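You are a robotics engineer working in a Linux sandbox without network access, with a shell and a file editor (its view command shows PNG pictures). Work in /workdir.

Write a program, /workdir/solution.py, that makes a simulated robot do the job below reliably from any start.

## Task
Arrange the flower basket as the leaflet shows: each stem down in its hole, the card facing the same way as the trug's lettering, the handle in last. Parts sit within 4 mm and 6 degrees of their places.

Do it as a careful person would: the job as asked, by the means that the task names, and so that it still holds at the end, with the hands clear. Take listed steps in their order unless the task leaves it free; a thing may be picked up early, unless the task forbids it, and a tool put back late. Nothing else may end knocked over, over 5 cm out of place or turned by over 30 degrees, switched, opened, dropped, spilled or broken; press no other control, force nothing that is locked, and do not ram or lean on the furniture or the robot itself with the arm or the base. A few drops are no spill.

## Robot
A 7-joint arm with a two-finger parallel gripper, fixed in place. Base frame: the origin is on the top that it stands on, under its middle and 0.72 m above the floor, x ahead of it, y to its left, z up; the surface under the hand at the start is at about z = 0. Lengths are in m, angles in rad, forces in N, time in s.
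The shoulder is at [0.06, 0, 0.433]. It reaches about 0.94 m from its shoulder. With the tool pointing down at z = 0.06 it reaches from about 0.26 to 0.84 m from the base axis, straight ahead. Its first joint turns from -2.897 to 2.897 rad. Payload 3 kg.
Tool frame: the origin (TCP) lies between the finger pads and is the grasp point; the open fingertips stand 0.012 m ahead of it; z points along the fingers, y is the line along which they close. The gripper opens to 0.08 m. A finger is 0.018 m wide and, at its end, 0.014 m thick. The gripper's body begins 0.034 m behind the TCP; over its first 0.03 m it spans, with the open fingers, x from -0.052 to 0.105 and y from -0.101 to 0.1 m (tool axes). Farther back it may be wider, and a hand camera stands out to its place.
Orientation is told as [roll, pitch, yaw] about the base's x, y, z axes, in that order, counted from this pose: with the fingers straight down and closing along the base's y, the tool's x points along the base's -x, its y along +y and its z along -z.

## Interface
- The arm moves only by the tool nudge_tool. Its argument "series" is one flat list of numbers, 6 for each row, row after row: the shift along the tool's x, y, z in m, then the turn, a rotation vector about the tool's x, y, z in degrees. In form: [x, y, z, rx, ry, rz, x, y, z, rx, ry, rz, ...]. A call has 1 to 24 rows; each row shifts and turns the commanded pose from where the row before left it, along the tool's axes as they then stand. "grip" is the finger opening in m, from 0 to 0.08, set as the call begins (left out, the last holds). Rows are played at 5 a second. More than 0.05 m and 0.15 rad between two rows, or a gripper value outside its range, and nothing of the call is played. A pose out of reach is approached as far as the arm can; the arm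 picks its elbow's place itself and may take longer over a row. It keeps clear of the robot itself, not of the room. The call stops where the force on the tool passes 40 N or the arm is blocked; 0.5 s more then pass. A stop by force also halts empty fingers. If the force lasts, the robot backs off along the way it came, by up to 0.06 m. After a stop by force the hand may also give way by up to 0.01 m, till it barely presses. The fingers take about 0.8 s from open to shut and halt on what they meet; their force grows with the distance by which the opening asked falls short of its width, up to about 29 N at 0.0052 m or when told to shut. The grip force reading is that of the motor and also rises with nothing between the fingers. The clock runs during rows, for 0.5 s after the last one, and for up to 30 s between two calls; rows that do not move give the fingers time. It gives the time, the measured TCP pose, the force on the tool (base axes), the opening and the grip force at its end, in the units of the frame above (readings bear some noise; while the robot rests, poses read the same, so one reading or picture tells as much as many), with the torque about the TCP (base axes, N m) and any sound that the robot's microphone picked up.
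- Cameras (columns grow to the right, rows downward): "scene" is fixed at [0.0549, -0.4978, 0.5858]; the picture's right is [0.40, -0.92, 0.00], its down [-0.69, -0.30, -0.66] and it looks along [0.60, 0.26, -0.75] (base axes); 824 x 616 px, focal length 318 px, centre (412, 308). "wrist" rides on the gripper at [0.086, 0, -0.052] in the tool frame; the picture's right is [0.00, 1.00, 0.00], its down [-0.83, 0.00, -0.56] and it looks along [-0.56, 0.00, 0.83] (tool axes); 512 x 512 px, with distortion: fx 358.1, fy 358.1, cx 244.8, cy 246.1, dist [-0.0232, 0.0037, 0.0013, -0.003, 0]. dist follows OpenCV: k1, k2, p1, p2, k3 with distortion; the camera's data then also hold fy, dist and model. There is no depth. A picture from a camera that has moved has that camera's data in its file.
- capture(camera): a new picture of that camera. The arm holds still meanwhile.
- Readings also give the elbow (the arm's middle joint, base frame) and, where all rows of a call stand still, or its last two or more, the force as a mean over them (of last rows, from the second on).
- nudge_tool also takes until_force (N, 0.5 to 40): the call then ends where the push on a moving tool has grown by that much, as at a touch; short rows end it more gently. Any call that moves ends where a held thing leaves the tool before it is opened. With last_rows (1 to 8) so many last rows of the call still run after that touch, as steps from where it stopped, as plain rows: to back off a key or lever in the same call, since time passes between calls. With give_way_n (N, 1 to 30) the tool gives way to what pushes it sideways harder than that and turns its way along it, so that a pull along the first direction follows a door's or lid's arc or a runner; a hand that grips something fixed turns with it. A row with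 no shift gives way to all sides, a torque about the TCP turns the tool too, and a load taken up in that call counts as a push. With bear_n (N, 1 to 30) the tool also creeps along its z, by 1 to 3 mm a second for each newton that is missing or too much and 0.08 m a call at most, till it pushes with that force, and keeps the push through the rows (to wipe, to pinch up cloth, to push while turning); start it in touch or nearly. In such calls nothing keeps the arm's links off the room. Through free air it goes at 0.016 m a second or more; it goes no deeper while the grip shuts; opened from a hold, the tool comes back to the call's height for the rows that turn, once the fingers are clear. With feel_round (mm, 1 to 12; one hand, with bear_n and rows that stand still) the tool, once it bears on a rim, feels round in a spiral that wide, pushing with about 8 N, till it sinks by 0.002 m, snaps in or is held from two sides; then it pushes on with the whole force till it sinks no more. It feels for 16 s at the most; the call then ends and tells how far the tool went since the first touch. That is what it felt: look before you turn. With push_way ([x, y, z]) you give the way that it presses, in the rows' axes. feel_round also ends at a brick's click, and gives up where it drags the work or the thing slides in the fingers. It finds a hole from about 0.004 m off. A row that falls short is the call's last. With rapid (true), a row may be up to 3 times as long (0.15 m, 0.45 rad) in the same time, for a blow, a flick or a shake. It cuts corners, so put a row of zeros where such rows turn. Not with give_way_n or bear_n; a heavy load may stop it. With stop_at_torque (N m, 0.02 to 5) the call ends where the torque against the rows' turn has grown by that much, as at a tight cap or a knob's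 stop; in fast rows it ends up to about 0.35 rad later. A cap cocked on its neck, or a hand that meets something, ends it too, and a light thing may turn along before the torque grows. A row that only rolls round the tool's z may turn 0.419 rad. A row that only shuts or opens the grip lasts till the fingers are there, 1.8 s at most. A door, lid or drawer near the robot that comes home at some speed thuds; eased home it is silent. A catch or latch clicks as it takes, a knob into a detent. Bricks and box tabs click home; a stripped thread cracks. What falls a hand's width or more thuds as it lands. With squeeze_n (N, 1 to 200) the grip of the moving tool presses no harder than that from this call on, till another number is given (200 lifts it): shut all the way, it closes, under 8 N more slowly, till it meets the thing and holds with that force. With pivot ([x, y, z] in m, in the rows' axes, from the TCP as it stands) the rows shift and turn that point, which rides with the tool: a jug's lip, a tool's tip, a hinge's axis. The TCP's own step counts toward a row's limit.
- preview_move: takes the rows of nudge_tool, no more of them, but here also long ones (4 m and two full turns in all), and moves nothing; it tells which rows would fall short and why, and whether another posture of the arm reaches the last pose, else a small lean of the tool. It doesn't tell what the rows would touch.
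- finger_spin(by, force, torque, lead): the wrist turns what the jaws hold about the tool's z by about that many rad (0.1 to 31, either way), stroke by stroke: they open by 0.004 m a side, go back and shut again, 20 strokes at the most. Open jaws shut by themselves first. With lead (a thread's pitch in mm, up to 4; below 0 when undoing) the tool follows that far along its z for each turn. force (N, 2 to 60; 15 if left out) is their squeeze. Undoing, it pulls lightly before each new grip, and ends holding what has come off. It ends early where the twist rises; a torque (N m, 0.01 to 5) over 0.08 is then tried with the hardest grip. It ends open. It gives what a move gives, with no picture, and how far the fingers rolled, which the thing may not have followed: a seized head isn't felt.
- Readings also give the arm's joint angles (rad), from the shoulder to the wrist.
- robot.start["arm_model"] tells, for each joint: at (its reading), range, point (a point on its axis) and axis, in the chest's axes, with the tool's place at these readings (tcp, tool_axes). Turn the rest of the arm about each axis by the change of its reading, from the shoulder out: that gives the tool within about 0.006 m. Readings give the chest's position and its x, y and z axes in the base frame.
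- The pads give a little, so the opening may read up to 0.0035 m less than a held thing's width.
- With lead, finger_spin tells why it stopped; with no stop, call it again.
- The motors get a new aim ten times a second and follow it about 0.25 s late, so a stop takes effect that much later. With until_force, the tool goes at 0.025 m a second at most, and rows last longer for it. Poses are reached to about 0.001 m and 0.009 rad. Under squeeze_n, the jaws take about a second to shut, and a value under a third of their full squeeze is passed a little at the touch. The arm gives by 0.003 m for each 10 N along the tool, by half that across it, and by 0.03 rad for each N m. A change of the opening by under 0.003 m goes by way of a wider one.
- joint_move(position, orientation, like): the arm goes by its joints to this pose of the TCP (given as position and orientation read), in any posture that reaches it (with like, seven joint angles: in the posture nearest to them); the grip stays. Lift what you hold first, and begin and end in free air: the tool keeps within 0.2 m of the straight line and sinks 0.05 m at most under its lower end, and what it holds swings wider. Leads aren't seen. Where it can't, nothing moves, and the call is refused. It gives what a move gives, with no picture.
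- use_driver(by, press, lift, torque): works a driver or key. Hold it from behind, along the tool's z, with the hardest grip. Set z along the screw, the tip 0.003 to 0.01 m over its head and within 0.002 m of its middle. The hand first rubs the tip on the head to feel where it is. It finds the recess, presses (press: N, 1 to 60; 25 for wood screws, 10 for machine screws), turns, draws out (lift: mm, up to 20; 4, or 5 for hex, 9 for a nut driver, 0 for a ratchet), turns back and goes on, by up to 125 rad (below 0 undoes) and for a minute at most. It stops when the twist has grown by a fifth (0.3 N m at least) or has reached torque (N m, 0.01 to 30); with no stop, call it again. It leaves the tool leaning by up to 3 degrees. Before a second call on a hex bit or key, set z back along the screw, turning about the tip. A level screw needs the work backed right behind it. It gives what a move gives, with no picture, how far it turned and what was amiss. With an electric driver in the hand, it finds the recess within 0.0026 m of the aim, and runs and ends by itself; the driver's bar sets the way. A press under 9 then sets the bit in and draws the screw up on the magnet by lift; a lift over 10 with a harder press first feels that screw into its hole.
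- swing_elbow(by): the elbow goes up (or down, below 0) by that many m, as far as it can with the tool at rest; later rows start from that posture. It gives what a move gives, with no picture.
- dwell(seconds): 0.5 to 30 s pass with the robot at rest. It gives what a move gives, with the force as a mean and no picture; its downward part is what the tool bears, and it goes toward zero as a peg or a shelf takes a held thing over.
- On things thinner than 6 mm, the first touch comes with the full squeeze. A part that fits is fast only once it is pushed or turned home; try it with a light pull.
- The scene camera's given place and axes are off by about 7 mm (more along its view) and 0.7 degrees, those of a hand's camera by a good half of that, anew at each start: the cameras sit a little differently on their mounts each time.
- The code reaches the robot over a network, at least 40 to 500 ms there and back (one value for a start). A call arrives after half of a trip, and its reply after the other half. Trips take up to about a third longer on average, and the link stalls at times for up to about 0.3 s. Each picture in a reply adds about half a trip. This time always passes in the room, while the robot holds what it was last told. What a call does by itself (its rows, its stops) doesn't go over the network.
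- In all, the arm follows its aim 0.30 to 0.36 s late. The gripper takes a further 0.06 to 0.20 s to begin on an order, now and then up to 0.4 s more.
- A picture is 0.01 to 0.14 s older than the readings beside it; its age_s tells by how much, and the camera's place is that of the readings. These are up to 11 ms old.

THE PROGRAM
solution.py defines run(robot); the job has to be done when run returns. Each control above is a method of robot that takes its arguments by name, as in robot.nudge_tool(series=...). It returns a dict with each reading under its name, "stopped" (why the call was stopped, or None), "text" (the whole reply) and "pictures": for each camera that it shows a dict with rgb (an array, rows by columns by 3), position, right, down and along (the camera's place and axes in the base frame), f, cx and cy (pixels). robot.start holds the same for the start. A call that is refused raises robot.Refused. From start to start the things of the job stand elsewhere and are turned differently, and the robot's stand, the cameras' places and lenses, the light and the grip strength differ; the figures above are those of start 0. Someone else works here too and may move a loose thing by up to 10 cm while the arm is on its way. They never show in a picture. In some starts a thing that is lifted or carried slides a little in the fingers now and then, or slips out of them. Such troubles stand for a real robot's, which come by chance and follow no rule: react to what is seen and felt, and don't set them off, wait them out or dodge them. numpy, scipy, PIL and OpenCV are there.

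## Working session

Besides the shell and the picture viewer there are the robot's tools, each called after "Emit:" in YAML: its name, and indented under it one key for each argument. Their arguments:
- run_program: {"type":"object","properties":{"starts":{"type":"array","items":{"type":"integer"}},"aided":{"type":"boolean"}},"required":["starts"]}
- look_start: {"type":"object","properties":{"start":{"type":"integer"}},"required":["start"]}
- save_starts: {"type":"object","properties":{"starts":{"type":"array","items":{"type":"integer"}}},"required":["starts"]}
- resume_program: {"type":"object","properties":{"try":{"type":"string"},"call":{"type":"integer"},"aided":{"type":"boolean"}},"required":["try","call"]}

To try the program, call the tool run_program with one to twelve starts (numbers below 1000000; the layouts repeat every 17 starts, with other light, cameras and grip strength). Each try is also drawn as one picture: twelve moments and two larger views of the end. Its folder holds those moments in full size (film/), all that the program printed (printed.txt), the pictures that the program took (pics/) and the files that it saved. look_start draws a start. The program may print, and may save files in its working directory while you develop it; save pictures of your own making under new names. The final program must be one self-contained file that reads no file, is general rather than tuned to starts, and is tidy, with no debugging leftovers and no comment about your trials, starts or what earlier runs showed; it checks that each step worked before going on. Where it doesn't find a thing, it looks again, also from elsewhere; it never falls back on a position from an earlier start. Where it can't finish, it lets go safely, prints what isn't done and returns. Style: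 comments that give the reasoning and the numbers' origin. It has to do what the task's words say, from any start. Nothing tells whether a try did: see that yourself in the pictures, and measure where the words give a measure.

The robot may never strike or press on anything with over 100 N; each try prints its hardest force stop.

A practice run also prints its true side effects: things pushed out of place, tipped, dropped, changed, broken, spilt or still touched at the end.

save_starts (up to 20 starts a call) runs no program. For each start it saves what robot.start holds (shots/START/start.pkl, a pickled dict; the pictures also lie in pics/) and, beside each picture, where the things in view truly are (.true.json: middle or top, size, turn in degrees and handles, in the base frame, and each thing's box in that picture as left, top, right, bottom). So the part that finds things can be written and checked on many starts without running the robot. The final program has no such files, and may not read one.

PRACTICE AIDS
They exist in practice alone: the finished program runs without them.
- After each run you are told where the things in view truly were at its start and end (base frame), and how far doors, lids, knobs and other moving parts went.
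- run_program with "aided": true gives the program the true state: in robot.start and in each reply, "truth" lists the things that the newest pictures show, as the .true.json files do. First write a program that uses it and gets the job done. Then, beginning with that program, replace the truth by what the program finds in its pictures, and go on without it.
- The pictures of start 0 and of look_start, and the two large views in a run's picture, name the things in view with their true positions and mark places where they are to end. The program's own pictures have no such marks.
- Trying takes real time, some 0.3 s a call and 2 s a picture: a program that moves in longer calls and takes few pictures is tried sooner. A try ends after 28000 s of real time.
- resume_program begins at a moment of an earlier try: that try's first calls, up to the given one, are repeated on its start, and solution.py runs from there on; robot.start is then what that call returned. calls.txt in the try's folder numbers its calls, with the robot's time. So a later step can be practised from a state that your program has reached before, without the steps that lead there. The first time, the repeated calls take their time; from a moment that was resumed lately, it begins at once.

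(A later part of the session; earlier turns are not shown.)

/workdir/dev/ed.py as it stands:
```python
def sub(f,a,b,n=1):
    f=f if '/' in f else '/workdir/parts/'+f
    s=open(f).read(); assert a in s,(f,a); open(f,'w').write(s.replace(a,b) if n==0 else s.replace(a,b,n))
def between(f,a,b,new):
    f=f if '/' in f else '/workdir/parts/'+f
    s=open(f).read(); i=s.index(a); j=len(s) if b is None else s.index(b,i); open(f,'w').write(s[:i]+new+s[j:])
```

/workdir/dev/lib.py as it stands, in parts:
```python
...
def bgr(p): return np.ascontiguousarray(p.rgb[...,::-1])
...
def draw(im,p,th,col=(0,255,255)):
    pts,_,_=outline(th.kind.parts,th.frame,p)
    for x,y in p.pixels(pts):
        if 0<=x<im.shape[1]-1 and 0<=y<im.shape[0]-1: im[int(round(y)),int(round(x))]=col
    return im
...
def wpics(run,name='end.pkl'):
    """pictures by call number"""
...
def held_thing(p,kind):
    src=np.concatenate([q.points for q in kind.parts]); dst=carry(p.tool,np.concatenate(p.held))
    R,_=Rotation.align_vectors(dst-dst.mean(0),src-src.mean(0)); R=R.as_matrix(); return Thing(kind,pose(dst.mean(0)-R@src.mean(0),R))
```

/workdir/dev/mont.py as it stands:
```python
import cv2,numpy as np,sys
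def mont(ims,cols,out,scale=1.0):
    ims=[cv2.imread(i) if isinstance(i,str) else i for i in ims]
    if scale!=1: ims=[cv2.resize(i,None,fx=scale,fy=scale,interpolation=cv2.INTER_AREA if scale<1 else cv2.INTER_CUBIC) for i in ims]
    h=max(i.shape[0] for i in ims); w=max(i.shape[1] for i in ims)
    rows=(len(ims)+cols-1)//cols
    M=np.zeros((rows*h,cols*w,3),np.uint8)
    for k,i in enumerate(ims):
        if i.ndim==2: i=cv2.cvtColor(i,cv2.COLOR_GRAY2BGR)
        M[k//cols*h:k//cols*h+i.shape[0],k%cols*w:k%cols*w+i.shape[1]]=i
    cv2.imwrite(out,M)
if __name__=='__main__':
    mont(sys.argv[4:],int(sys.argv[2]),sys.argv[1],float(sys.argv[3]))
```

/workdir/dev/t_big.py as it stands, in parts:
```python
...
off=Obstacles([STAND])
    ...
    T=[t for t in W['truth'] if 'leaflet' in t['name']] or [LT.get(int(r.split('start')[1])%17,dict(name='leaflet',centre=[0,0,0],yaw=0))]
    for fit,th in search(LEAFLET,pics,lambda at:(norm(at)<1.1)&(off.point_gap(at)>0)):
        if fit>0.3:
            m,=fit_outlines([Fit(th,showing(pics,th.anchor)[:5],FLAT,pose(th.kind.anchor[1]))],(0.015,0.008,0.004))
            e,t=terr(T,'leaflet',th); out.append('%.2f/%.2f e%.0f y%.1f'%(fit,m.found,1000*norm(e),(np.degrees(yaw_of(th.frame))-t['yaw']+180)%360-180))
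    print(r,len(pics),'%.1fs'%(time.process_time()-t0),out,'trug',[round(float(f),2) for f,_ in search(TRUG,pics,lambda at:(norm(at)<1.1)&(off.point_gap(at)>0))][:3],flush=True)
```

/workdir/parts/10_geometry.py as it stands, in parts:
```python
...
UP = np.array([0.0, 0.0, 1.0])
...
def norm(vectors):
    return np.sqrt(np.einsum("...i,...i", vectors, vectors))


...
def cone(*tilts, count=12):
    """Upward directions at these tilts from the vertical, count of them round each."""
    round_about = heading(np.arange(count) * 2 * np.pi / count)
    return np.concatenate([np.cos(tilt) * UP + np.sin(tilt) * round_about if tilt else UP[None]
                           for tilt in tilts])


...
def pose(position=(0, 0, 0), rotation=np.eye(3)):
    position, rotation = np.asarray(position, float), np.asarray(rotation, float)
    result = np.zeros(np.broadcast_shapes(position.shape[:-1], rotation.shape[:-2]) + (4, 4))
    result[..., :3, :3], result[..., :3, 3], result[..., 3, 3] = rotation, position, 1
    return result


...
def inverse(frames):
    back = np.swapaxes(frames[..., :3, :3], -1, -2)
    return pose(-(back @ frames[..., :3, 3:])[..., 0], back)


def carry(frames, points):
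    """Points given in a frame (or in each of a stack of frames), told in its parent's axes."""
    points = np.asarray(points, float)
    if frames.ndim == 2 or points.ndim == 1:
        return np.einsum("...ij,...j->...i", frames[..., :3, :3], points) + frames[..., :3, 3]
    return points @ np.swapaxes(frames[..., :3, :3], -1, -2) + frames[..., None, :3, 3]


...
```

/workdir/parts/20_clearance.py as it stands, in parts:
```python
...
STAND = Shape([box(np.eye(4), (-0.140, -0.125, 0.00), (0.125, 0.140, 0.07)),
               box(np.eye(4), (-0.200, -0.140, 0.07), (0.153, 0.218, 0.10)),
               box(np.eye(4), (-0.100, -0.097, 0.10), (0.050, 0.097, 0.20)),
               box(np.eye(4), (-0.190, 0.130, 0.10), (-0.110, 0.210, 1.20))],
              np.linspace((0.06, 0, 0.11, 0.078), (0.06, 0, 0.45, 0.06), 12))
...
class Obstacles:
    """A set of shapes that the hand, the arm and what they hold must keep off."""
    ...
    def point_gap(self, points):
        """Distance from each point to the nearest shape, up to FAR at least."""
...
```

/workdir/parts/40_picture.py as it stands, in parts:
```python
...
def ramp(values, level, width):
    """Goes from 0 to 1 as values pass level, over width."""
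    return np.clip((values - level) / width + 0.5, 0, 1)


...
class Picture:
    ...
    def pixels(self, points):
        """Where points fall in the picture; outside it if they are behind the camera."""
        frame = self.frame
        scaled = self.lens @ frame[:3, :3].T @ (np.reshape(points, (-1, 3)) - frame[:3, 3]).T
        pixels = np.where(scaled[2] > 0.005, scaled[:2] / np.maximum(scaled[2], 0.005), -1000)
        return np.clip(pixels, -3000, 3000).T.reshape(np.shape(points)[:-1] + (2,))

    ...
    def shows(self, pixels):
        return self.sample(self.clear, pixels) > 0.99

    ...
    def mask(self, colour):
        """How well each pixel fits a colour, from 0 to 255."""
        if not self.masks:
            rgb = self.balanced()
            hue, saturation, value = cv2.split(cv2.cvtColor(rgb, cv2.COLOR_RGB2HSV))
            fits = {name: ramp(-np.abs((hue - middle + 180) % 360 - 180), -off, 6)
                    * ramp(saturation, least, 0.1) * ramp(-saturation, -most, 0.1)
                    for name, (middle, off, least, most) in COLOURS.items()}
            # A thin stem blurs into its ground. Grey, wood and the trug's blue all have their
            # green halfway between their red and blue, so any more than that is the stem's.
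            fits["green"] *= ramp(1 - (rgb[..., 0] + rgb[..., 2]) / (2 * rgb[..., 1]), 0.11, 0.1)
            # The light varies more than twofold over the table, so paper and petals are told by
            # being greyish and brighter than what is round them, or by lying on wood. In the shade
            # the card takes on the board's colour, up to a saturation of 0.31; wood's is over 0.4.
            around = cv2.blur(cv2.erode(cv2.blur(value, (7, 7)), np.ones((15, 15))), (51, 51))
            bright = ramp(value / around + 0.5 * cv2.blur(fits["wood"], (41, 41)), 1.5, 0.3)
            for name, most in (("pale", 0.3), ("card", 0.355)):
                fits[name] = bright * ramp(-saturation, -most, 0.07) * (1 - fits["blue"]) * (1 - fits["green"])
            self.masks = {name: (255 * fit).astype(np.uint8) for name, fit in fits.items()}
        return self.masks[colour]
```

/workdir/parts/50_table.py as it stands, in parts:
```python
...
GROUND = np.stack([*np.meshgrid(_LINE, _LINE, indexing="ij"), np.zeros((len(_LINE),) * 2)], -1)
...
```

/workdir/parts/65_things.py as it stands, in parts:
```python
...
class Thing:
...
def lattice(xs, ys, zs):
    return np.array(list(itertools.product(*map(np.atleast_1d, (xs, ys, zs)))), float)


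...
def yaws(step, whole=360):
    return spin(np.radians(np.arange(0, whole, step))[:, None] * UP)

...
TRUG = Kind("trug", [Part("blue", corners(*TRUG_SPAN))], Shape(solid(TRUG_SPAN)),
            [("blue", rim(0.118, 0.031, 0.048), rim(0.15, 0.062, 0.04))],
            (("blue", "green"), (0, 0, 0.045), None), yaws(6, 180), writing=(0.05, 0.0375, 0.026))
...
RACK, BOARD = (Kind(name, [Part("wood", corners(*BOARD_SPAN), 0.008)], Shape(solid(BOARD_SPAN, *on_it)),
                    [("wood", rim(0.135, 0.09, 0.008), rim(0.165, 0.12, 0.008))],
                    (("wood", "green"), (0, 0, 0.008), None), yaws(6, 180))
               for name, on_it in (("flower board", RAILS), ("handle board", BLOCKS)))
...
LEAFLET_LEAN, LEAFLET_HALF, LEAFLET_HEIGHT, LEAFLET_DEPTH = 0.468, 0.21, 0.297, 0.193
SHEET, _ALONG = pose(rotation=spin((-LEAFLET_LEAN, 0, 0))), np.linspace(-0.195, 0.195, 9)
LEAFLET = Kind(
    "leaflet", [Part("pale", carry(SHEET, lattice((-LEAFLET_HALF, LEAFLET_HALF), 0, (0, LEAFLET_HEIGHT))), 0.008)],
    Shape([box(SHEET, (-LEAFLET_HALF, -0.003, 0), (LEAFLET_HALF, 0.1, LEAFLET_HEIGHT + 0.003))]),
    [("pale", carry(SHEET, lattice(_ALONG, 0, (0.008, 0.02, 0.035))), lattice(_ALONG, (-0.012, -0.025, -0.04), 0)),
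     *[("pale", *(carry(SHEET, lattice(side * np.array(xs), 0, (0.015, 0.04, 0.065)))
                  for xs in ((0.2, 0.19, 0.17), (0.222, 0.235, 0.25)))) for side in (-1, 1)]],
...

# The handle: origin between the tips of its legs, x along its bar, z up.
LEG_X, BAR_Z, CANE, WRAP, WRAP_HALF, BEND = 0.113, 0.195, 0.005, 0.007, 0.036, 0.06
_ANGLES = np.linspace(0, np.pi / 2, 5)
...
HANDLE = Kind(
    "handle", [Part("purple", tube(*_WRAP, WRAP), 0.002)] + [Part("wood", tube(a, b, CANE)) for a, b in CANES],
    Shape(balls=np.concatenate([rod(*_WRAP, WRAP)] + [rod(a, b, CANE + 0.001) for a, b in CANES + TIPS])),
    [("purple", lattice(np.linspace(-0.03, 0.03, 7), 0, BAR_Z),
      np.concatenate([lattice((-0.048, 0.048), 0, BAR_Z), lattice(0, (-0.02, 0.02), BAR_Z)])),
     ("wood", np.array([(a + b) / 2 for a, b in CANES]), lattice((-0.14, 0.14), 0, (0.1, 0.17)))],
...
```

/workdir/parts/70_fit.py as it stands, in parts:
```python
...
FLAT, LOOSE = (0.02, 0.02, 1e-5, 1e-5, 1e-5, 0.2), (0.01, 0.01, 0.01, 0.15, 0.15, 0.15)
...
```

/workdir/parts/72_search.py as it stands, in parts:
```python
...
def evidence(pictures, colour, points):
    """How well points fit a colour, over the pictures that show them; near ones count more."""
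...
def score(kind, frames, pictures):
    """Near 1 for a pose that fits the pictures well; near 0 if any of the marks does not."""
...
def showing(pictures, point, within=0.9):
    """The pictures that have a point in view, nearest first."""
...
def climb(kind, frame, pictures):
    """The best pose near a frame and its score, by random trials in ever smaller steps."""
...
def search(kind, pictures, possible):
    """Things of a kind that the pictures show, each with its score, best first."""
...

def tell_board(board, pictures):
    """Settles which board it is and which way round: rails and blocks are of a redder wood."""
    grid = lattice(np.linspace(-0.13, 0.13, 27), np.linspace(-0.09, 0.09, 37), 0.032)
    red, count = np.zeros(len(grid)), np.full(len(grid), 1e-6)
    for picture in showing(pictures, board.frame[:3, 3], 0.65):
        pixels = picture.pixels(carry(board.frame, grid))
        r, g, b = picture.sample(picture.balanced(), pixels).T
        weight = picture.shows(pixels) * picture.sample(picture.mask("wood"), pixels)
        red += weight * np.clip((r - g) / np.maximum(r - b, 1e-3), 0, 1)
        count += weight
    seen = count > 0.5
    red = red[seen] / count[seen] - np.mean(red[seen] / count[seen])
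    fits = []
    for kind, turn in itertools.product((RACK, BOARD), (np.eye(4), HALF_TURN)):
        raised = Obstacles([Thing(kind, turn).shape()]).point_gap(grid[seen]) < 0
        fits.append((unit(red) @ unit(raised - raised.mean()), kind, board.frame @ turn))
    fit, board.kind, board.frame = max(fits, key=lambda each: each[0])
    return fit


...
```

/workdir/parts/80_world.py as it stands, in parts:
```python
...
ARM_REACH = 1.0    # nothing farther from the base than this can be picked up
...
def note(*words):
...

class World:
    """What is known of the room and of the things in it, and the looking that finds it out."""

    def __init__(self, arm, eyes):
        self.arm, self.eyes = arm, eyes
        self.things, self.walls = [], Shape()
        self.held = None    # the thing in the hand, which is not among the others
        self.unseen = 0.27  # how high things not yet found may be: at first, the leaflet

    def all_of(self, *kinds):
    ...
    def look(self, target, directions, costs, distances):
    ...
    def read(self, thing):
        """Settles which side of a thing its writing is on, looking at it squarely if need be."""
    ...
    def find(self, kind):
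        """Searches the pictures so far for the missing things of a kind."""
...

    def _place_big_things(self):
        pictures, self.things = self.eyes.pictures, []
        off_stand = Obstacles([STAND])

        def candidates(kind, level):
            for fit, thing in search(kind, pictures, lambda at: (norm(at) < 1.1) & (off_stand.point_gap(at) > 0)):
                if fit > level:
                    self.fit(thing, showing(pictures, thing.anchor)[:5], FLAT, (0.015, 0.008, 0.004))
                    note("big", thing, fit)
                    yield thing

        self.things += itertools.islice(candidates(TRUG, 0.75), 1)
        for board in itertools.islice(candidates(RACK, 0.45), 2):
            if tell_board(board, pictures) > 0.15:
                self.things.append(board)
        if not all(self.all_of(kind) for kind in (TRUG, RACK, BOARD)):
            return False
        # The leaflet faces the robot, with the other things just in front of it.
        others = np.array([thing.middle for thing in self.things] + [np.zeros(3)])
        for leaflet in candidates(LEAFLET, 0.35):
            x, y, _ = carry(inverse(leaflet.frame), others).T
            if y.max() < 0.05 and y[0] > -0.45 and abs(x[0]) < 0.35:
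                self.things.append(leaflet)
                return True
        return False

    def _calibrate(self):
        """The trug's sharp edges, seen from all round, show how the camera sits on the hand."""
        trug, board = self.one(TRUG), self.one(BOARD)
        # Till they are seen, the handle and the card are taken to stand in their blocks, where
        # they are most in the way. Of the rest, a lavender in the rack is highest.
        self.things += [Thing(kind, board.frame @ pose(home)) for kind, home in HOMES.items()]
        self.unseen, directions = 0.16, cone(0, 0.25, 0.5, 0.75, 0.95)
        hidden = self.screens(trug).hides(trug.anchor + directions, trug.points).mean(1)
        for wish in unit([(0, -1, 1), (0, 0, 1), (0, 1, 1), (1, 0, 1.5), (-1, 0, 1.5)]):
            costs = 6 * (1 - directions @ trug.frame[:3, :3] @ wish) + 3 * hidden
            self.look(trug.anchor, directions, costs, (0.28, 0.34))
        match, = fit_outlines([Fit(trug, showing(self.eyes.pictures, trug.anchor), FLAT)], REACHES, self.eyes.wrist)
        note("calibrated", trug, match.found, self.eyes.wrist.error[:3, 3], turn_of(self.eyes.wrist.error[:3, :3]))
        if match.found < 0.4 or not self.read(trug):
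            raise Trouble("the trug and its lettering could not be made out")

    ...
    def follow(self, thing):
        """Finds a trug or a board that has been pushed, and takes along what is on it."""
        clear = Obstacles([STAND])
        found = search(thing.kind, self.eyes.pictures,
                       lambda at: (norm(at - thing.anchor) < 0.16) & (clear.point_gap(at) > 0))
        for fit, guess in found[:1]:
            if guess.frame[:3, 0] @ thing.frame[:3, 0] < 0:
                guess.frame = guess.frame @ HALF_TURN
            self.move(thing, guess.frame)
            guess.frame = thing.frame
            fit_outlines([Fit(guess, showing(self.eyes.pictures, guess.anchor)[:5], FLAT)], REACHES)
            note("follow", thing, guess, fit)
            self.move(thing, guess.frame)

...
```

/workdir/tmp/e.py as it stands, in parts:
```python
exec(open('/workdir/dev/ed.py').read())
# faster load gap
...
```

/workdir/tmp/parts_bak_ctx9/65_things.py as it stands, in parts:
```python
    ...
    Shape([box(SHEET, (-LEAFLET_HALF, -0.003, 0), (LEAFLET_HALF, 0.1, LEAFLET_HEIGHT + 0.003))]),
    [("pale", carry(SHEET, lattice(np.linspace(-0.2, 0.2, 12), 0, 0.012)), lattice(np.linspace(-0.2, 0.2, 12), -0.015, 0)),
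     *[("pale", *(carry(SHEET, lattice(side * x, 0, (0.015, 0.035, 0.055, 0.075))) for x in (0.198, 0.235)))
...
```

```bash
cd /workdir; python3 - <<'E'
exec(open('/workdir/dev/ed.py').read())
sub('65_things.py','''[("pale", carry(SHEET, lattice(_ALONG''','''[("light", carry(SHEET, lattice(_ALONG''')
sub('65_things.py','''*[("pale", *(carry(SHEET''','''*[("light", *(carry(SHEET''')
sub('40_picture.py','''            self.masks = {name''','''            # The leaflet is too wide for that. It is over twice as light as the picture's darker parts.
            fits["light"] = ramp(np.log(value / np.percentile(value[::4, ::4], 20)), 0.45, 0.9)
            self.masks = {name''')
E
cd dev; export OMP_NUM_THREADS=1; python3 t_big.py 0 2 > ../tmp/a.txt 2>&1 & python3 t_big.py 1 2 > ../tmp/b.txt 2>&1; wait; sort ../tmp/a.txt ../tmp/b.txt
```

```text
010_start11 3 0.9s ['0.62/0.91 e4 y-0.2', '0.54/0.35 e184 y80.6', '0.36/0.15 e90 y134.6'] trug [0.86, 0.47]
010_start13 3 1.1s ['0.68/0.70 e1 y-0.1', '0.49/0.43 e222 y69.0', '0.42/0.49 e865 y-90.3'] trug [0.91, 0.41]
010_start16 3 0.8s ['0.41/0.07 e145 y-39.5'] trug [0.93, 0.41]
011_start0 3 0.7s ['0.54/0.29 e193 y-175.1', '0.46/0.11 e158 y-123.6', '0.42/0.05 e812 y-54.6', '0.42/0.11 e80 y-105.3'] trug [0.92, 0.5]
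011_start1 4 1.2s ['0.60/0.92 e2 y-0.0', '0.40/0.29 e140 y-89.0', '0.38/0.62 e925 y-157.1'] trug [0.83, 0.62, 0.39]
011_start10 3 0.7s ['0.51/0.99 e6 y0.1', '0.48/0.02 e206 y-137.9', '0.38/0.00 e175 y136.4'] trug [0.78]
011_start12 4 1.0s ['0.60/0.31 e81 y-3.4', '0.49/0.27 e133 y79.0', '0.45/0.82 e912 y-89.0'] trug [0.85, 0.51, 0.44]
011_start2 4 1.4s ['0.44/0.07 e165 y109.4', '0.42/0.04 e708 y48.7', '0.40/0.65 e869 y-90.3', '0.34/0.10 e76 y92.8'] trug [0.58, 0.54]
011_start3 4 1.2s ['0.66/0.85 e3 y-0.2', '0.54/0.35 e857 y-92.8', '0.49/0.02 e533 y-56.2'] trug [0.88, 0.57, 0.55]
011_start4 2 0.8s ['0.53/0.72 e909 y-89.9', '0.44/0.17 e226 y128.9', '0.41/0.99 e15 y0.0'] trug [0.63, 0.5]
011_start5 4 1.6s ['0.54/0.16 e94 y4.5', '0.46/0.88 e777 y176.9', '0.39/0.06 e194 y114.7', '0.33/0.56 e357 y-13.4'] trug [0.84, 0.57]
011_start6 2 0.8s ['0.43/0.06 e490 y39.5', '0.39/0.11 e119 y93.5', '0.38/0.31 e917 y-167.1', '0.38/0.06 e196 y44.7'] trug [0.88, 0.48]
011_start7 4 1.3s ['0.67/0.94 e4 y0.4', '0.51/0.20 e62 y131.0', '0.44/0.07 e168 y-88.2', '0.42/0.03 e887 y-57.3'] trug [0.88, 0.62]
011_start8 4 1.2s ['0.71/0.90 e3 y0.2', '0.53/0.16 e202 y-172.1', '0.46/0.06 e648 y175.8', '0.40/0.22 e830 y-92.8'] trug [0.84, 0.62, 0.47]
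011_start9 4 1.4s ['0.69/0.88 e6 y0.8', '0.49/0.20 e231 y-134.2', '0.43/0.11 e180 y48.6'] trug [0.93, 0.6]
014_start17 7 2.3s ['0.63/0.93 e2 y-0.3', '0.55/0.46 e874 y90.0', '0.48/0.09 e869 y131.8', '0.36/0.08 e420 y58.4'] trug [0.85, 0.62]
014_start19 3 1.1s ['0.48/0.05 e198 y106.7', '0.39/0.59 e877 y-90.1'] trug [0.59, 0.54, 0.46]
014_start20 3 1.0s ['0.46/0.16 e804 y-71.1', '0.45/0.12 e752 y4.3', '0.43/0.03 e411 y-32.3', '0.41/0.10 e828 y45.5'] trug [0.87, 0.57]
014_start21 3 1.1s ['0.53/0.73 e917 y-89.2', '0.51/0.43 e198 y90.0', '0.50/0.03 e197 y-142.3', '0.43/0.09 e464 y47.3'] trug [0.8, 0.6]
014_start22 3 1.0s ['0.47/0.05 e203 y-92.4', '0.39/0.09 e143 y92.7'] trug [0.84, 0.46]
014_start23 4 1.7s ['0.55/0.12 e175 y-173.3', '0.48/0.07 e901 y-73.9', '0.44/0.17 e62 y145.0', '0.43/0.03 e495 y40.0'] trug [0.95, 0.49, 0.25]
014_start24 3 1.2s ['0.55/0.20 e93 y5.8', '0.49/0.04 e303 y-174.5', '0.43/0.40 e908 y-90.3'] trug [0.62, 0.61]
014_start25 4 1.4s ['0.60/0.29 e89 y4.9', '0.41/0.29 e338 y3.7', '0.40/0.12 e242 y-167.7', '0.39/0.18 e109 y73.9'] trug [0.93, 0.63, 0.46]
014_start26 3 0.9s ['0.59/0.09 e98 y-171.0', '0.48/0.05 e508 y-59.5'] trug [0.84, 0.54]
014_start27 3 0.8s ['0.74/0.98 e3 y-0.4', '0.40/0.11 e51 y130.1', '0.39/0.05 e152 y-123.5', '0.38/0.04 e349 y-135.8'] trug [0.89, 0.64]
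014_start28 4 1.3s ['0.40/0.07 e189 y168.5', '0.35/0.11 e156 y104.4'] trug [0.79, 0.51, 0.45]
014_start35 3 0.9s ['0.66/0.90 e3 y-0.3', '0.50/0.06 e429 y88.5', '0.46/0.07 e202 y-154.4', '0.42/0.49 e176 y-61.4', '0.40/0.36 e834 y-89.8'] trug [0.84, 0.55, 0.4]
```

```bash
cd /workdir; python3 - <<'E'
exec(open('/workdir/dev/ed.py').read())
sub('40_picture.py','''            # The leaflet is too wide for that. It is over twice as light as the picture's darker parts.
            fits["light"] = ramp(np.log(value / np.percentile(value[::4, ::4], 20)), 0.45, 0.9)
''','')
between('65_things.py','    [("light", carry(SHEET','\n# The handle: origin','''    [("pale", carry(SHEET, lattice(_ALONG, 0, 0.01)), lattice(_ALONG, -0.015, 0)),
     *[("pale", *(carry(SHEET, lattice(side * x, 0, (0.015, 0.035, 0.055, 0.075))) for x in (0.198, 0.235)))
       for side in (-1, 1)]],
    (("pale",), (0, 0.006, 0.012), None), yaws(2))
''')
sub('65_things.py','np.linspace(-0.195, 0.195, 9)','np.linspace(-0.2, 0.2, 12)')
sub('72_search.py','''def tell_board(''','''def search_leaflet(pictures, others):
    """The leaflet's likeliest pose and its score. It has the other things just in front of it, the
    first of them within 0.5 m. Only its margin is blank, so it takes every cell to find it."""
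    near = GROUND[norm(GROUND - others[0]) < 0.5]
    places = near[evidence(pictures, "pale", near + 0.01 * UP) > 0.3]
    frames = pose(places[:, None], LEAFLET.turns).reshape(-1, 4, 4)
    frames = frames[(carry(inverse(frames), others)[..., 1] < 0).all(1)]
    if not len(frames):
        return []
    fit, frame = climb(LEAFLET, frames[score(LEAFLET, frames, pictures).argmax()], pictures)
    return [(fit, Thing(LEAFLET, frame))]


def tell_board(''')
E
python3 - <<'E'
s=open('/workdir/dev/t_big.py').read()
s=s.replace("for fit,th in search(LEAFLET,pics,lambda at:(norm(at)<1.1)&(off.point_gap(at)>0)):","O=np.array([[t['centre'] for t in W['truth'] if n in t['name']][0] for n in ('trug','flower board','handle board')]+[[0,0,0]])\n    for fit,th in search_leaflet(pics,O):").replace('if fit>0.3:','if fit>0.0:')
s=s.replace("out.append('%.2f/%.2f e%.0f y%.1f'%(","out.append('ymax %.2f d %.2f '%(carry(inverse(th.frame),O)[:,1].max(),norm(th.frame[:3,3]-O[0]))+'%.2f/%.2f e%.0f y%.1f'%(")
open('/workdir/dev/t_big.py','w').write(s)
E
cd dev; export OMP_NUM_THREADS=1; python3 t_big.py 0 2 > ../tmp/a.txt 2>&1 & python3 t_big.py 1 2 > ../tmp/b.txt 2>&1; wait; sort ../tmp/a.txt ../tmp/b.txt
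```

```text
010_start11 3 1.2s ['ymax -0.05 d 0.20 0.82/0.91 e4 y-0.2'] trug [0.86, 0.47]
010_start13 3 1.2s ['ymax -0.08 d 0.18 0.90/0.70 e1 y-0.1'] trug [0.91, 0.41]
010_start16 3 1.1s ['ymax -0.10 d 0.18 0.87/0.83 e11 y-0.7'] trug [0.93, 0.41]
011_start0 3 1.0s ['ymax -0.16 d 0.24 0.85/1.00 e6 y0.1'] trug [0.92, 0.5]
011_start1 4 1.1s ['ymax -0.11 d 0.24 0.90/0.92 e2 y-0.0'] trug [0.83, 0.62, 0.39]
011_start10 3 0.6s ['ymax -0.12 d 0.27 0.84/0.99 e6 y0.1'] trug [0.78]
011_start12 4 1.6s ['ymax -0.13 d 0.18 0.90/0.90 e0 y0.1'] trug [0.85, 0.51, 0.44]
011_start2 4 1.1s ['ymax -0.16 d 0.20 0.74/1.00 e16 y-0.2'] trug [0.58, 0.54]
011_start3 4 1.2s ['ymax -0.14 d 0.24 0.86/0.85 e3 y-0.2'] trug [0.88, 0.57, 0.55]
011_start4 2 0.6s ['ymax -0.16 d 0.16 0.32/0.82 e96 y0.1'] trug [0.63, 0.5]
011_start5 4 1.2s ['ymax -0.15 d 0.36 0.88/0.64 e10 y-0.2'] trug [0.84, 0.57]
011_start6 2 0.6s ['ymax -0.16 d 0.23 0.72/0.92 e10 y-0.2'] trug [0.88, 0.48]
011_start7 4 1.5s ['ymax -0.08 d 0.14 0.91/0.94 e4 y0.4'] trug [0.88, 0.62]
011_start8 4 1.3s ['ymax -0.07 d 0.16 0.90/0.90 e3 y0.2'] trug [0.84, 0.62, 0.47]
011_start9 4 1.4s ['ymax -0.10 d 0.20 0.91/0.88 e6 y0.8'] trug [0.93, 0.6]
014_start17 7 1.8s ['ymax -0.17 d 0.25 0.77/1.00 e2 y-0.3'] trug [0.85, 0.62]
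014_start19 3 0.7s ['ymax -0.14 d 0.18 0.83/0.98 e5 y-0.3'] trug [0.59, 0.54, 0.46]
014_start20 3 1.0s ['ymax -0.14 d 0.24 0.87/0.51 e708 y-87.2'] trug [0.87, 0.57]
014_start21 3 0.6s ['ymax -0.15 d 0.19 0.54/0.86 e9 y0.4'] trug [0.8, 0.6]
014_start22 3 0.9s ['ymax -0.16 d 0.37 0.83/0.90 e5 y-0.3'] trug [0.84, 0.46]
014_start23 4 1.8s ['ymax -0.15 d 0.22 0.72/0.78 e5 y0.4'] trug [0.95, 0.49, 0.25]
014_start24 3 0.8s ['ymax -0.09 d 0.14 0.82/0.82 e5 y1.1'] trug [0.62, 0.61]
014_start25 4 1.4s ['ymax -0.07 d 0.16 0.89/0.86 e9 y2.3'] trug [0.93, 0.63, 0.46]
014_start26 3 0.9s ['ymax -0.10 d 0.19 0.88/0.94 e5 y0.9'] trug [0.84, 0.54]
014_start27 3 0.7s ['ymax -0.11 d 0.26 0.88/0.98 e3 y-0.4'] trug [0.89, 0.64]
014_start28 4 1.1s ['ymax -0.05 d 0.20 0.79/1.00 e7 y-0.0'] trug [0.79, 0.51, 0.45]
014_start35 3 0.8s ['ymax -0.11 d 0.24 0.81/0.90 e3 y-0.3'] trug [0.84, 0.55, 0.4]
```

```bash
cd /workdir; python3 - <<'E'
exec(open('/workdir/dev/ed.py').read())
between('80_world.py','    def _place_big_things(self):','    def _calibrate(self):','''    def _big_things(self, find, count, level):
        """The best few things that a search finds. If too few of them score over a level, it first
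        looks at those parts of the likeliest ones that no picture shows."""
        pictures, found, directions = self.eyes.pictures, find(), cone(0, 0.25, 0.5, 0.7)
        if sum(fit > level for fit, _ in found) < count:
            for fit, thing in found[:count + 1]:
                marks = carry(thing.frame, np.concatenate([points for _, *both in thing.kind.marks for points in both]))
                unseen = marks[~np.any([each.shows(each.pixels(marks)) for each in pictures], 0)]
                if fit > 0.2 and len(unseen) > 1:
                    self.look(unseen.mean(0), directions, 0.8 * (1 - directions[:, 2]), (0.48, 0.55, 0.62))
            found = find()
        things = [thing for fit, thing in found[:count] if fit > level]
        for thing in things:
            self.fit(thing, showing(pictures, thing.anchor)[:5], FLAT, (0.015, 0.008, 0.004))
        note("big", *things, *[fit for fit, _ in found])
        return things

    def _place_big_things(self):
        """Tells whether the trug, both boards and the leaflet are all found. Seen whole, each
        scores over 0.75; a blue tray next door scores up to 0.65 as a trug."""
        pictures, self.things = self.eyes.pictures, []
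        self.things += self._big_things(lambda: search(TRUG, pictures, off_stand), 1, 0.72)
        boards = self._big_things(lambda: search(RACK, pictures, off_stand), 2, 0.6)
        self.things += [board for board in boards if tell_board(board, pictures) > 0.15]
        if not all(self.all_of(kind) for kind in (TRUG, RACK, BOARD)):
            return False
        others = np.array([thing.middle for thing in self.things] + [np.zeros(3)])
        self.things += self._big_things(lambda: search_leaflet(pictures, others), 1, 0.5)
        return bool(self.all_of(LEAFLET))

''')
sub('80_world.py','''class World:''','''def off_stand(places):
    return (norm(places) < ARM_REACH + 0.1) & (Obstacles([STAND]).point_gap(places) > 0)


class World:''')
sub('80_world.py','''        clear = Obstacles([STAND])
        found = search(thing.kind, self.eyes.pictures,
                       lambda at: (norm(at - thing.anchor) < 0.16) & (clear.point_gap(at) > 0))
''','''        found = search(thing.kind, self.eyes.pictures, lambda at: (norm(at - thing.anchor) < 0.16) & off_stand(at))
''')
E
grep -h "big <flower board" runs/01*/log.txt | awk '{print $NF}' | sort -n | uniq | head -12 | tr '\n' ' '; cat dev/lg.sh; grep -n "handle in the trug" runs/014_start17/log.txt | head; awk '/PLAN handle in the trug/{f=1} f' runs/014_start17/log.txt | cut -c1-260 | head -70
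```

```text
0.185 0.448 0.462 0.476 0.49 0.5 0.508 0.516 0.528 0.572 0.587 0.64 #!/bin/bash
# condensed log
grep -v "START\|FINAL\|guesses\|sweep\|gauge other" runs/$1/log.txt | sed -E 's/ z\[[^]]*\]//g; s/(stays) <[^>]*> /\1 /; s/(gauge) <[^>]*> /\1 /; s/  +/ /g; s/; the commanded po//; s/stopped nudge_tool stopped in/stop/; s/the force on the tool changed by as much as was asked/touch/' | cut -c1-${2:-200}
245:[472|1121|228] PLAN handle in the trug 0.205 <handle [ 0.324 -0.688  0.109] z[-0.  0.  1.] err[-0.4  0.9 -0.1] dtilt0 dyaw0.2> 20/w14/z195/o40
[472|1121|228] PLAN handle in the trug 0.205 <handle [ 0.324 -0.688  0.109] z[-0.  0.  1.] err[-0.4  0.9 -0.1] dtilt0 dyaw0.2> 20/w14/z195/o40
[475|1132|229] stays <handle [ 0.324 -0.688  0.109] z[-0.  0.  1.] err[-0.4  0.9 -0.1] dtilt0 dyaw0.2> <handle [ 0.324 -0.688  0.109] z[0.   0.01 1.  ] err[ 0.5  1.4 -0.1] dtilt0 dyaw0.4> 1 0.526 1 0.00215
[477|1138|229] reached <handle [ 0.324 -0.688  0.109] z[0.   0.01 1.  ] err[ 0.5  1.4 -0.1] dtilt0 dyaw0.4> [-0.3  0.1  0.2] [-0.7 -0.7  0.1]
[478|1140|229] gripped 0.0137 0.014
[483|1150|230] gauge rigid 0.999 0.809
[483|1150|230] gauge <handle [ 0.292 -0.374  0.283] z[-0.  0.  1.] err[ 0.5  0.8 -0.2] dtilt0 dyaw179.6> <handle [ 0.29  -0.375  0.283] z[0. 0. 1.] err[-0.6  0.1  0.5] dtilt0 dyaw179.6> [ 0.8 -0.1 -0.7] [0.1 0.2 0.1] 0.0137
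[487|1156|231] stays <trug [ 0.238 -0.425  0.025] z[-0.  0.  1.] err[ 0.4 -0.1  0. ] dtilt0 dyaw-0.5> <trug [ 0.238 -0.425  0.025] z[-0.  0.  1.] err[ 0.3 -0.4  0. ] dtilt0 dyaw-0.5> 2 0.629 0.902 0.000337
[487|1156|232] stays <brick [ 0.24  -0.424  0.041] z[-0.  0.  1.] err[ 0.9 -0.1  0. ] dtilt0 dyaw0.3> <brick [ 0.24  -0.424  0.041] z[-0.  0.  1.] err[0.9 0.  0. ] dtilt0 dyaw0.3> 2 0.367 0.5 0.000202
[487|1156|232] present <brick [ 0.24  -0.424  0.041] z[-0.  0.  1.] err[ 0.9 -0.1  0. ] dtilt0 dyaw0.3> 14 16 0.231
[492|1164|232] above <handle [ 0.238 -0.425  0.156] z[-0. -0.  1.] err[ 0.7 -7.  -0.2] dtilt-4 dyaw179.6>
[493|1167|232]   stopped nudge_tool stopped in row 10: the force on the tool changed by as much as was asked; the commanded po [1.0, -0.6, 0.8]
[493|1167|232] felt <handle [ 0.239 -0.425  0.151] z[ 0. -0.  1.] err[ 1.2 -7.4 -0.4] dtilt-5 dyaw179.7> [-0.7  0.1] depth 0.44 of 0.028 [ 1.  -0.6  0.8]
[499|1175|232] above <handle [ 0.236 -0.425  0.154] z[-0. -0.  1.] err[ 1.3 -7.5 -0.5] dtilt-5 dyaw179.5>
[500|1178|232]   stopped nudge_tool stopped in row 10: the force on the tool changed by as much as was asked; the commanded po [0.8, -1.1, 0.1]
[500|1178|232] felt <handle [ 0.237 -0.426  0.15 ] z[-0.  0.  1.] err[ 1.6 -7.8 -0.6] dtilt-5 dyaw179.7> [1.7 0.3] depth 0.642 of 0.028 [ 0.8 -1.1  0.1]
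[506|1185|232] above <handle [ 0.238 -0.424  0.154] z[-0. -0.  1.] err[ 1.2 -8.2 -0. ] dtilt-5 dyaw179.6>
[507|1188|232]   stopped nudge_tool stopped in row 9: the force on the tool changed by as much as was asked; the commanded pos [0.1, 0.4, 0.4]
[507|1188|232] felt <handle [ 0.237 -0.425  0.15 ] z[0. 0. 1.] err[ 1.2 -8.6 -0.9] dtilt-6 dyaw179.7> [ 1.1 -0.9] depth 0.941 of 0.028 [0.1 0.4 0.4]
[513|1196|232] above <handle [ 0.243 -0.424  0.154] z[-0. -0.  1.] err[ 1.3 -9.6 -0.7] dtilt-6 dyaw179.8>
[514|1198|232]   stopped nudge_tool stopped in row 10: the force on the tool changed by as much as was asked; the commanded po [-0.2, 0.0, 0.5]
[514|1198|232] felt <handle [ 0.243 -0.425  0.15 ] z[-0.  0.  1.] err[  1.5 -10.   -1. ] dtilt-6 dyaw-179.7> [-5.2  0.4] depth 1.04 of 0.028 [-0.2  0.   0.5]
[520|1206|232] above <handle [ 0.232 -0.427  0.154] z[0. 0. 1.] err[  1.3 -10.6  -1.6] dtilt-7 dyaw-179.6>
[521|1209|232]   stopped nudge_tool stopped in row 10: the force on the tool changed by as much as was asked; the commanded po [0.7, -0.3, 0.0]
[521|1209|232] felt <handle [ 0.233 -0.426  0.149] z[-0.  0.  1.] err[  1.9 -12.2  -1.5] dtilt-7 dyaw-179.6> [5.4 0.6] depth 1.54 of 0.028 [ 0.7 -0.3  0. ]
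[526|1215|232] above <handle [ 0.233 -0.424  0.154] z[-0.  0.  1.] err[  2.2 -12.1  -1.7] dtilt-7 dyaw-179.6>
[527|1218|232]   stopped nudge_tool stopped in row 10: the force on the tool changed by as much as was asked; the commanded po [-0.4, -1.1, 1.3]
[527|1218|232] felt <handle [ 0.233 -0.425  0.149] z[0. 0. 1.] err[  2.4 -13.4  -0.9] dtilt-8 dyaw-179.6> [ 5.  -0.2] depth 1.94 of 0.028 [-0.4 -1.1  1.3]
[530|1224|233] sweep [ 0.25  -0.44   0.015] 176 176
[530|1224|233] sweep [ 0.16  -0.35   0.015] 86 86
[530|1224|234] sweep [ 0.16  -0.53   0.015] 50 50
[530|1224|234] sweep [ 0.34  -0.35   0.015] 30 30
[530|1224|235] sweep [ 0.34  -0.53   0.015] 10 10
[532|1229|236] gauge other (np.float64(0.5496321611169936), np.float64(0.43333333333333335)) (np.float64(0.7340469633950438), np.float64(0.5882352941176471))
[532|1229|236] gauge rigid 0.55 0.433
[532|1229|236] gauge <handle [ 0.292 -0.371  0.282] z[ 0. -0.  1.] err[  2.6 -18.4  -3. ] dtilt-12 dyaw179.5> <handle [ 0.291 -0.371  0.283] z[ 0.01 -0.01  1.  ] err[  2.  -17.5  -2.1] dtilt-11 dyaw179.7> [ 0.1  0.3 -0.9] [-0.6  0.3 -0.1] 0.0133
[536|1236|237] stays <trug [ 0.238 -0.425  0.025] z[-0.  0.  1.] err[ 0.3 -0.4  0. ] dtilt0 dyaw-0.5> <trug [ 0.238 -0.425  0.025] z[-0.  0.  1.] err[ 0.2 -0.4  0. ] dtilt0 dyaw-0.4> 2 0.737 0.867 0.000173
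[536|1236|237] stays <brick [ 0.24  -0.424  0.041] z[-0.  0.  1.] err[ 0.7 -0.1  0. ] dtilt0 dyaw-0.7> <brick [ 0.24  -0.424  0.041] z[-0.  0.  1.] err[ 0.7 -0.   0. ] dtilt0 dyaw-0.6> 2 0.348 0.489 0.000268
[536|1236|237] present <brick [ 0.24  -0.424  0.041] z[-0.  0.  1.] err[ 0.7 -0.1  0. ] dtilt0 dyaw-0.7> 14 16 0.246
[541|1243|237] above <handle [ 0.239 -0.426  0.156] z[0. 0. 1.] err[  2.6 -23.9  -3.1] dtilt-15 dyaw179.8>
[543|1250|237] felt <handle [ 0.239 -0.425  0.123] z[0. 0. 1.] err[  2.5 -23.1  -3.4] dtilt-15 dyaw179.8> [-0.3 -0.2] depth 28.4 of 0.028 [ 1.  -0.4 -0.3]
[550|1263|240] stays <trug [ 0.238 -0.425  0.025] z[-0.  0.  1.] err[ 0.2 -0.4  0. ] dtilt0 dyaw-0.4> <trug [ 0.238 -0.425  0.025] z[-0.  0.  1.] err[ 0.5 -0.   0. ] dtilt0 dyaw-0.5> 2 0.685 0.769 0.000492
[550|1263|240] stays <brick [ 0.24  -0.424  0.041] z[-0.  0.  1.] err[ 1.   0.2 -0. ] dtilt0 dyaw-0.7> <brick [ 0.24  -0.424  0.041] z[-0.  0.  1.] err[ 1.   0.3 -0. ] dtilt0 dyaw-0.6> 2 0.538 0.429 0.000351
[550|1263|241] stays <handle [ 0.238 -0.425  0.123] z[-0.  0.  1.] err[  3.4 -30.9  23. ] dtilt-12 dyaw179.7> <handle [ 0.238 -0.426  0.123] z[-0.   -0.01  1.  ] err[  3.  -31.6  23. ] dtilt-12 dyaw179.4> 2 0.112 0.981 0.00185
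[550|1263|241] present <handle [ 0.238 -0.425  0.123] z[-0.  0.  1.] err[  3.4 -30.9  23. ] dtilt-12 dyaw179.7> 13 7 0.544
[565|1298|252] stays <trug [ 0.238 -0.425  0.025] z[-0.  0.  1.] err[ 0.5 -0.  -0. ] dtilt0 dyaw-0.5> <trug [ 0.238 -0.425  0.025] z[-0.  0.  1.] err[ 0.5  0.  -0. ] dtilt0 dyaw-0.5> 4 0.598 0.66 9.64e-05
[565|1298|253] stays <brick [ 0.24  -0.424  0.041] z[-0.  0.  1.] err[ 0.9  0.4 -0. ] dtilt1 dyaw-0.6> <brick [ 0.24  -0.424  0.041] z[-0.  0.  1.] err[ 1.   0.2 -0. ] dtilt1 dyaw-0.5> 4 0.488 0.362 0.000323
[565|1298|253] stays <brick [ 0.24  -0.424  0.041] z[-0.  0.  1.] err[ 1.   0.2 -0. ] dtilt2 dyaw-0.5> <brick [ 0.24  -0.424  0.041] z[-0.  0.  1.] err[ 1.   0.2 -0. ] dtilt2 dyaw-0.5> 2 0.65 0.399 7.61e-05
[565|1298|254] stays <card [ 0.242 -0.442  0.079] z[ 0.01 -0.04  1.  ] err[ 0.7  0.5 -0.3] dtilt-0 dyaw1.6> <card [ 0.242 -0.442  0.079] z[ 0.   -0.04  1.  ] err[ 0.7  0.2 -0.3] dtilt-0 dyaw1.5> 2 0.669 0.805 0.000543
[565|1298|254] present <pink rose [ 0.202 -0.444  0.078] z[-0. -0.  1.] err[-0.2 -0.6 -0.1] dtilt-1> 45 24 0.597
[565|1298|254] present <pink rose [ 0.281 -0.436  0.078] z[-0. -0.  1.] err[ 0.3 -0.9 -0.1] dtilt-0> 48 24 0.854
[565|1298|254] present <red rose [ 0.162 -0.447  0.078] z[-0. -0.  1.] err[ 0.  -0.4 -0.1] dtilt-1> 45 24 0.819
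[565|1298|254] present <red rose [ 0.321 -0.432  0.078] z[-0.  0.  1.] err[ 0.1  1.  -0.1] dtilt-0> 48 24 0.975
[565|1298|254] present <daisy [ 0.199 -0.412  0.096] z[-0.  0.  1.] err[-1.3 -1.8 -0.1] dtilt-0> 18 18 0.688
[565|1298|254] present <daisy [ 0.278 -0.404  0.096] z[-0. -0.  1.] err[ 2.3  1.9 -0.1] dtilt-0> 18 18 0.6
[565|1298|254] present <sunflower [ 0.238 -0.408  0.113] z[-0. -0.  1.] err[-0.5 -0.9 -0.1] dtilt2> 33 18 0.494
[565|1298|254] present <lavender [ 0.159 -0.416  0.114] z[-0. -0.  1.] err[ 0.9 -3.6  0.4] dtilt-0> 108 36 0.566
[565|1298|254] present <lavender [ 0.318 -0.4    0.114] z[-0. -0.  1.] err[ 3.  -2.2  0.4] dtilt-1> 36 36 0.509
[565|1298|255] stays <handle [ 0.238 -0.425  0.123] z[-0.  0.  1.] err[  3.5 -31.1  22.9] dtilt-10 dyaw179.8> <handle [ 0.238 -0.426  0.123] z[-0.   -0.01  1.  ] err[  3.3 -31.7  22.8] dtilt-10 dyaw179.5> 2 0.111 0.981 0.00151
[565|1298|255] present <handle [ 0.238 -0.425  0.123] z[-0.  0.  1.] err[  3.5 -31.1  22.9] dtilt-10 dyaw179.8> 13 7 0.531
[565|1298|255] FINAL <trug [ 0.238 -0.425  0.025] z[-0.  0.  1.] err[ 0.5  0.  -0. ] dtilt1 dyaw-0.5>
[565|1298|255] FINAL <handle board [ 0.258 -0.71   0.018] z[ 0. -0.  1.] err[-0.4 -0.4 -0. ] dtilt0 dyaw0.2>
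[565|1298|255] FINAL <flower board [ 0.309 -0.145  0.017] z[-0.  0.  1.] err[ 0.7 -0.  -0. ] dtilt0 dyaw-0.0>
[565|1298|255] FINAL <leaflet [ 0.57  -0.34   0.133] z[ 0. -0.  1.] err[ 2.3 -0.3  0. ] dtilt0 dyaw-0.3>
[565|1298|255] FINAL <brick [ 0.24  -0.424  0.041] z[-0.  0.  1.] err[ 1.   0.2 -0. ] dtilt3 dyaw-0.5>
[565|1298|255] FINAL <card [ 0.242 -0.442  0.079] z[ 0.   -0.04  1.  ] err[ 0.7  0.2 -0.4] dtilt2 dyaw1.5>
[565|1298|255] FINAL <pink rose [ 0.202 -0.444  0.078] z[-0. -0.  1.] err[-0.2 -0.6 -0.1] dtilt-1>
[565|1298|255] FINAL <pink rose [ 0.281 -0.436  0.078] z[-0. -0.  1.] err[ 0.3 -0.9 -0.1] dtilt-0>
[565|1298|255] FINAL <red rose [ 0.162 -0.447  0.078] z[-0. -0.  1.] err[ 0.  -0.4 -0.1] dtilt-1>
[565|1298|255] FINAL <red rose [ 0.321 -0.432  0.078] z[-0.  0.  1.] err[ 0.1  1.  -0.1] dtilt-0>
[565|1298|255] FINAL <daisy [ 0.199 -0.412  0.096] z[-0.  0.  1.] err[-1.3 -1.8 -0.1] dtilt-0>
```

```bash
cd /workdir; grep -h "big <flower board" runs/01*/log.txt | awk '$NF<0.7' | sed -E 's/^\[[^]]*\]//' | sort -u | cut -c1-130 | head -20; cd dev; cat > t_h1.py <<'E'
from lib import *
P,W=wpics('014_start17')
ims=[]
for c in P:
    if 472<c<545:
        p=P[c]; t=[t for t in p.truth if 'cane' in t['name']][0]
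        print(c,'z',p.tool[:3,2],'y',p.tool[:3,1],'x',p.tool[:3,0],p.width,t['centre'],t.get('tilt'),{k:v for k,v in t.items() if k not in('centre','box','name')} if c==483 else '')
        im=bgr(p).copy()
        if p.held: draw(im,p,held_thing(p,HANDLE))
        ims.append(im)
mont(ims,3,'../tmp/m.png')
E
python3 t_h1.py
```

```text
 big <flower board [ 0.108 -0.222  0.017] z[0. 0. 1.] FALSE? dtilt0 dyaw-178.5> 0.664 0.64
 big <flower board [ 0.325 -0.149  0.017] z[-0.  0.  1.] FALSE? dtilt0 dyaw177.9> 0.856 0.587
 big <flower board [ 0.325 -0.149  0.017] z[-0. -0.  1.] FALSE? dtilt0 dyaw177.8> 0.824 0.5
 big <flower board [ 0.665 -0.162  0.017] z[0. 0. 1.] FALSE? dtilt0 dyaw151.3> 0.779 0.528
 big <flower board [ 0.73  -0.369  0.017] z[-0. -0.  1.] FALSE? dtilt0 dyaw-163.5> 0.793 0.49
 big <flower board [ 0.73  -0.379  0.017] z[-0.  0.  1.] FALSE? dtilt0 dyaw-163.4> 0.693
 big <flower board [ 0.74  -0.341  0.017] z[ 0. -0.  1.] FALSE? dtilt0 dyaw39.2> 0.616 0.185
 big <flower board [0.176 0.258 0.017] z[ 0. -0.  1.] err[-2.8  1.  -0. ] dtilt0 dyaw179.9> 0.882 0.686
 big <flower board [0.289 0.608 0.017] z[-0.  0.  1.] err[-6.6 -8.1  0. ] dtilt0 dyaw-179.8> 0.935 0.67
 big <flower board [0.307 0.01  0.017] z[ 0. -0.  1.] FALSE? dtilt0 dyaw-159.7> 0.773 0.572
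 big <flower board [0.307 0.452 0.017] z[-0. -0.  1.] err[5.  2.2 0. ] dtilt0 dyaw-179.7> 0.828 0.516
 big <flower board [0.307 0.454 0.017] z[-0.  0.  1.] err[5.1 4.4 0. ] dtilt0 dyaw-179.7> 0.878 0.448
 big <flower board [0.322 0.118 0.017] z[-0. -0.  1.] err[2.2 2.6 0. ] dtilt0 dyaw-179.8> 0.826 0.508
 big <flower board [0.325 0.049 0.017] z[ 0. -0.  1.] FALSE? dtilt0 dyaw-153.1> 0.861 0.685
 big <flower board [0.639 0.171 0.017] z[-0. -0.  1.] err[ 0.3 -1.9  0. ] dtilt0 dyaw179.4> 0.901 0.462
 big <flower board [0.639 0.171 0.017] z[-0. -0.  1.] err[-0.1 -2.3  0. ] dtilt0 dyaw179.4> 0.831 0.476
475 z [-0.3191 -0.1091 -0.9414] y [-0.8946 -0.2933  0.3373] x [ 0.3129 -0.9498  0.004 ] 0.0404 [0.324, -0.689, 0.109] 0 
483 z [-0.0323  0.3385 -0.9404] y [-0.0923  0.9359  0.3401] x [-0.9952 -0.0978 -0.001 ] 0.0137 [0.291, -0.375, 0.283] 0 {'size': [0.239, 0.014, 0.202], 'yaw': -174.0, 'tilt': 0, 'foot_top_z': [0.181, 0.385]}
487 z [-0.0289  0.3455 -0.938 ] y [-0.0926  0.9334  0.3466] x [-0.9953 -0.0968 -0.005 ] 0.0136 [0.237, -0.418, 0.174] 4 
532 z [-0.0314  0.3452 -0.938 ] y [-0.0906  0.9336  0.3467] x [-0.9954 -0.0959 -0.002 ] 0.0133 [0.289, -0.353, 0.285] 12 
536 z [-0.0237  0.3327 -0.9427] y [-0.088   0.9386  0.3335] x [-0.9958 -0.0909 -0.007 ] 0.013 [0.236, -0.402, 0.177] 15 
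```

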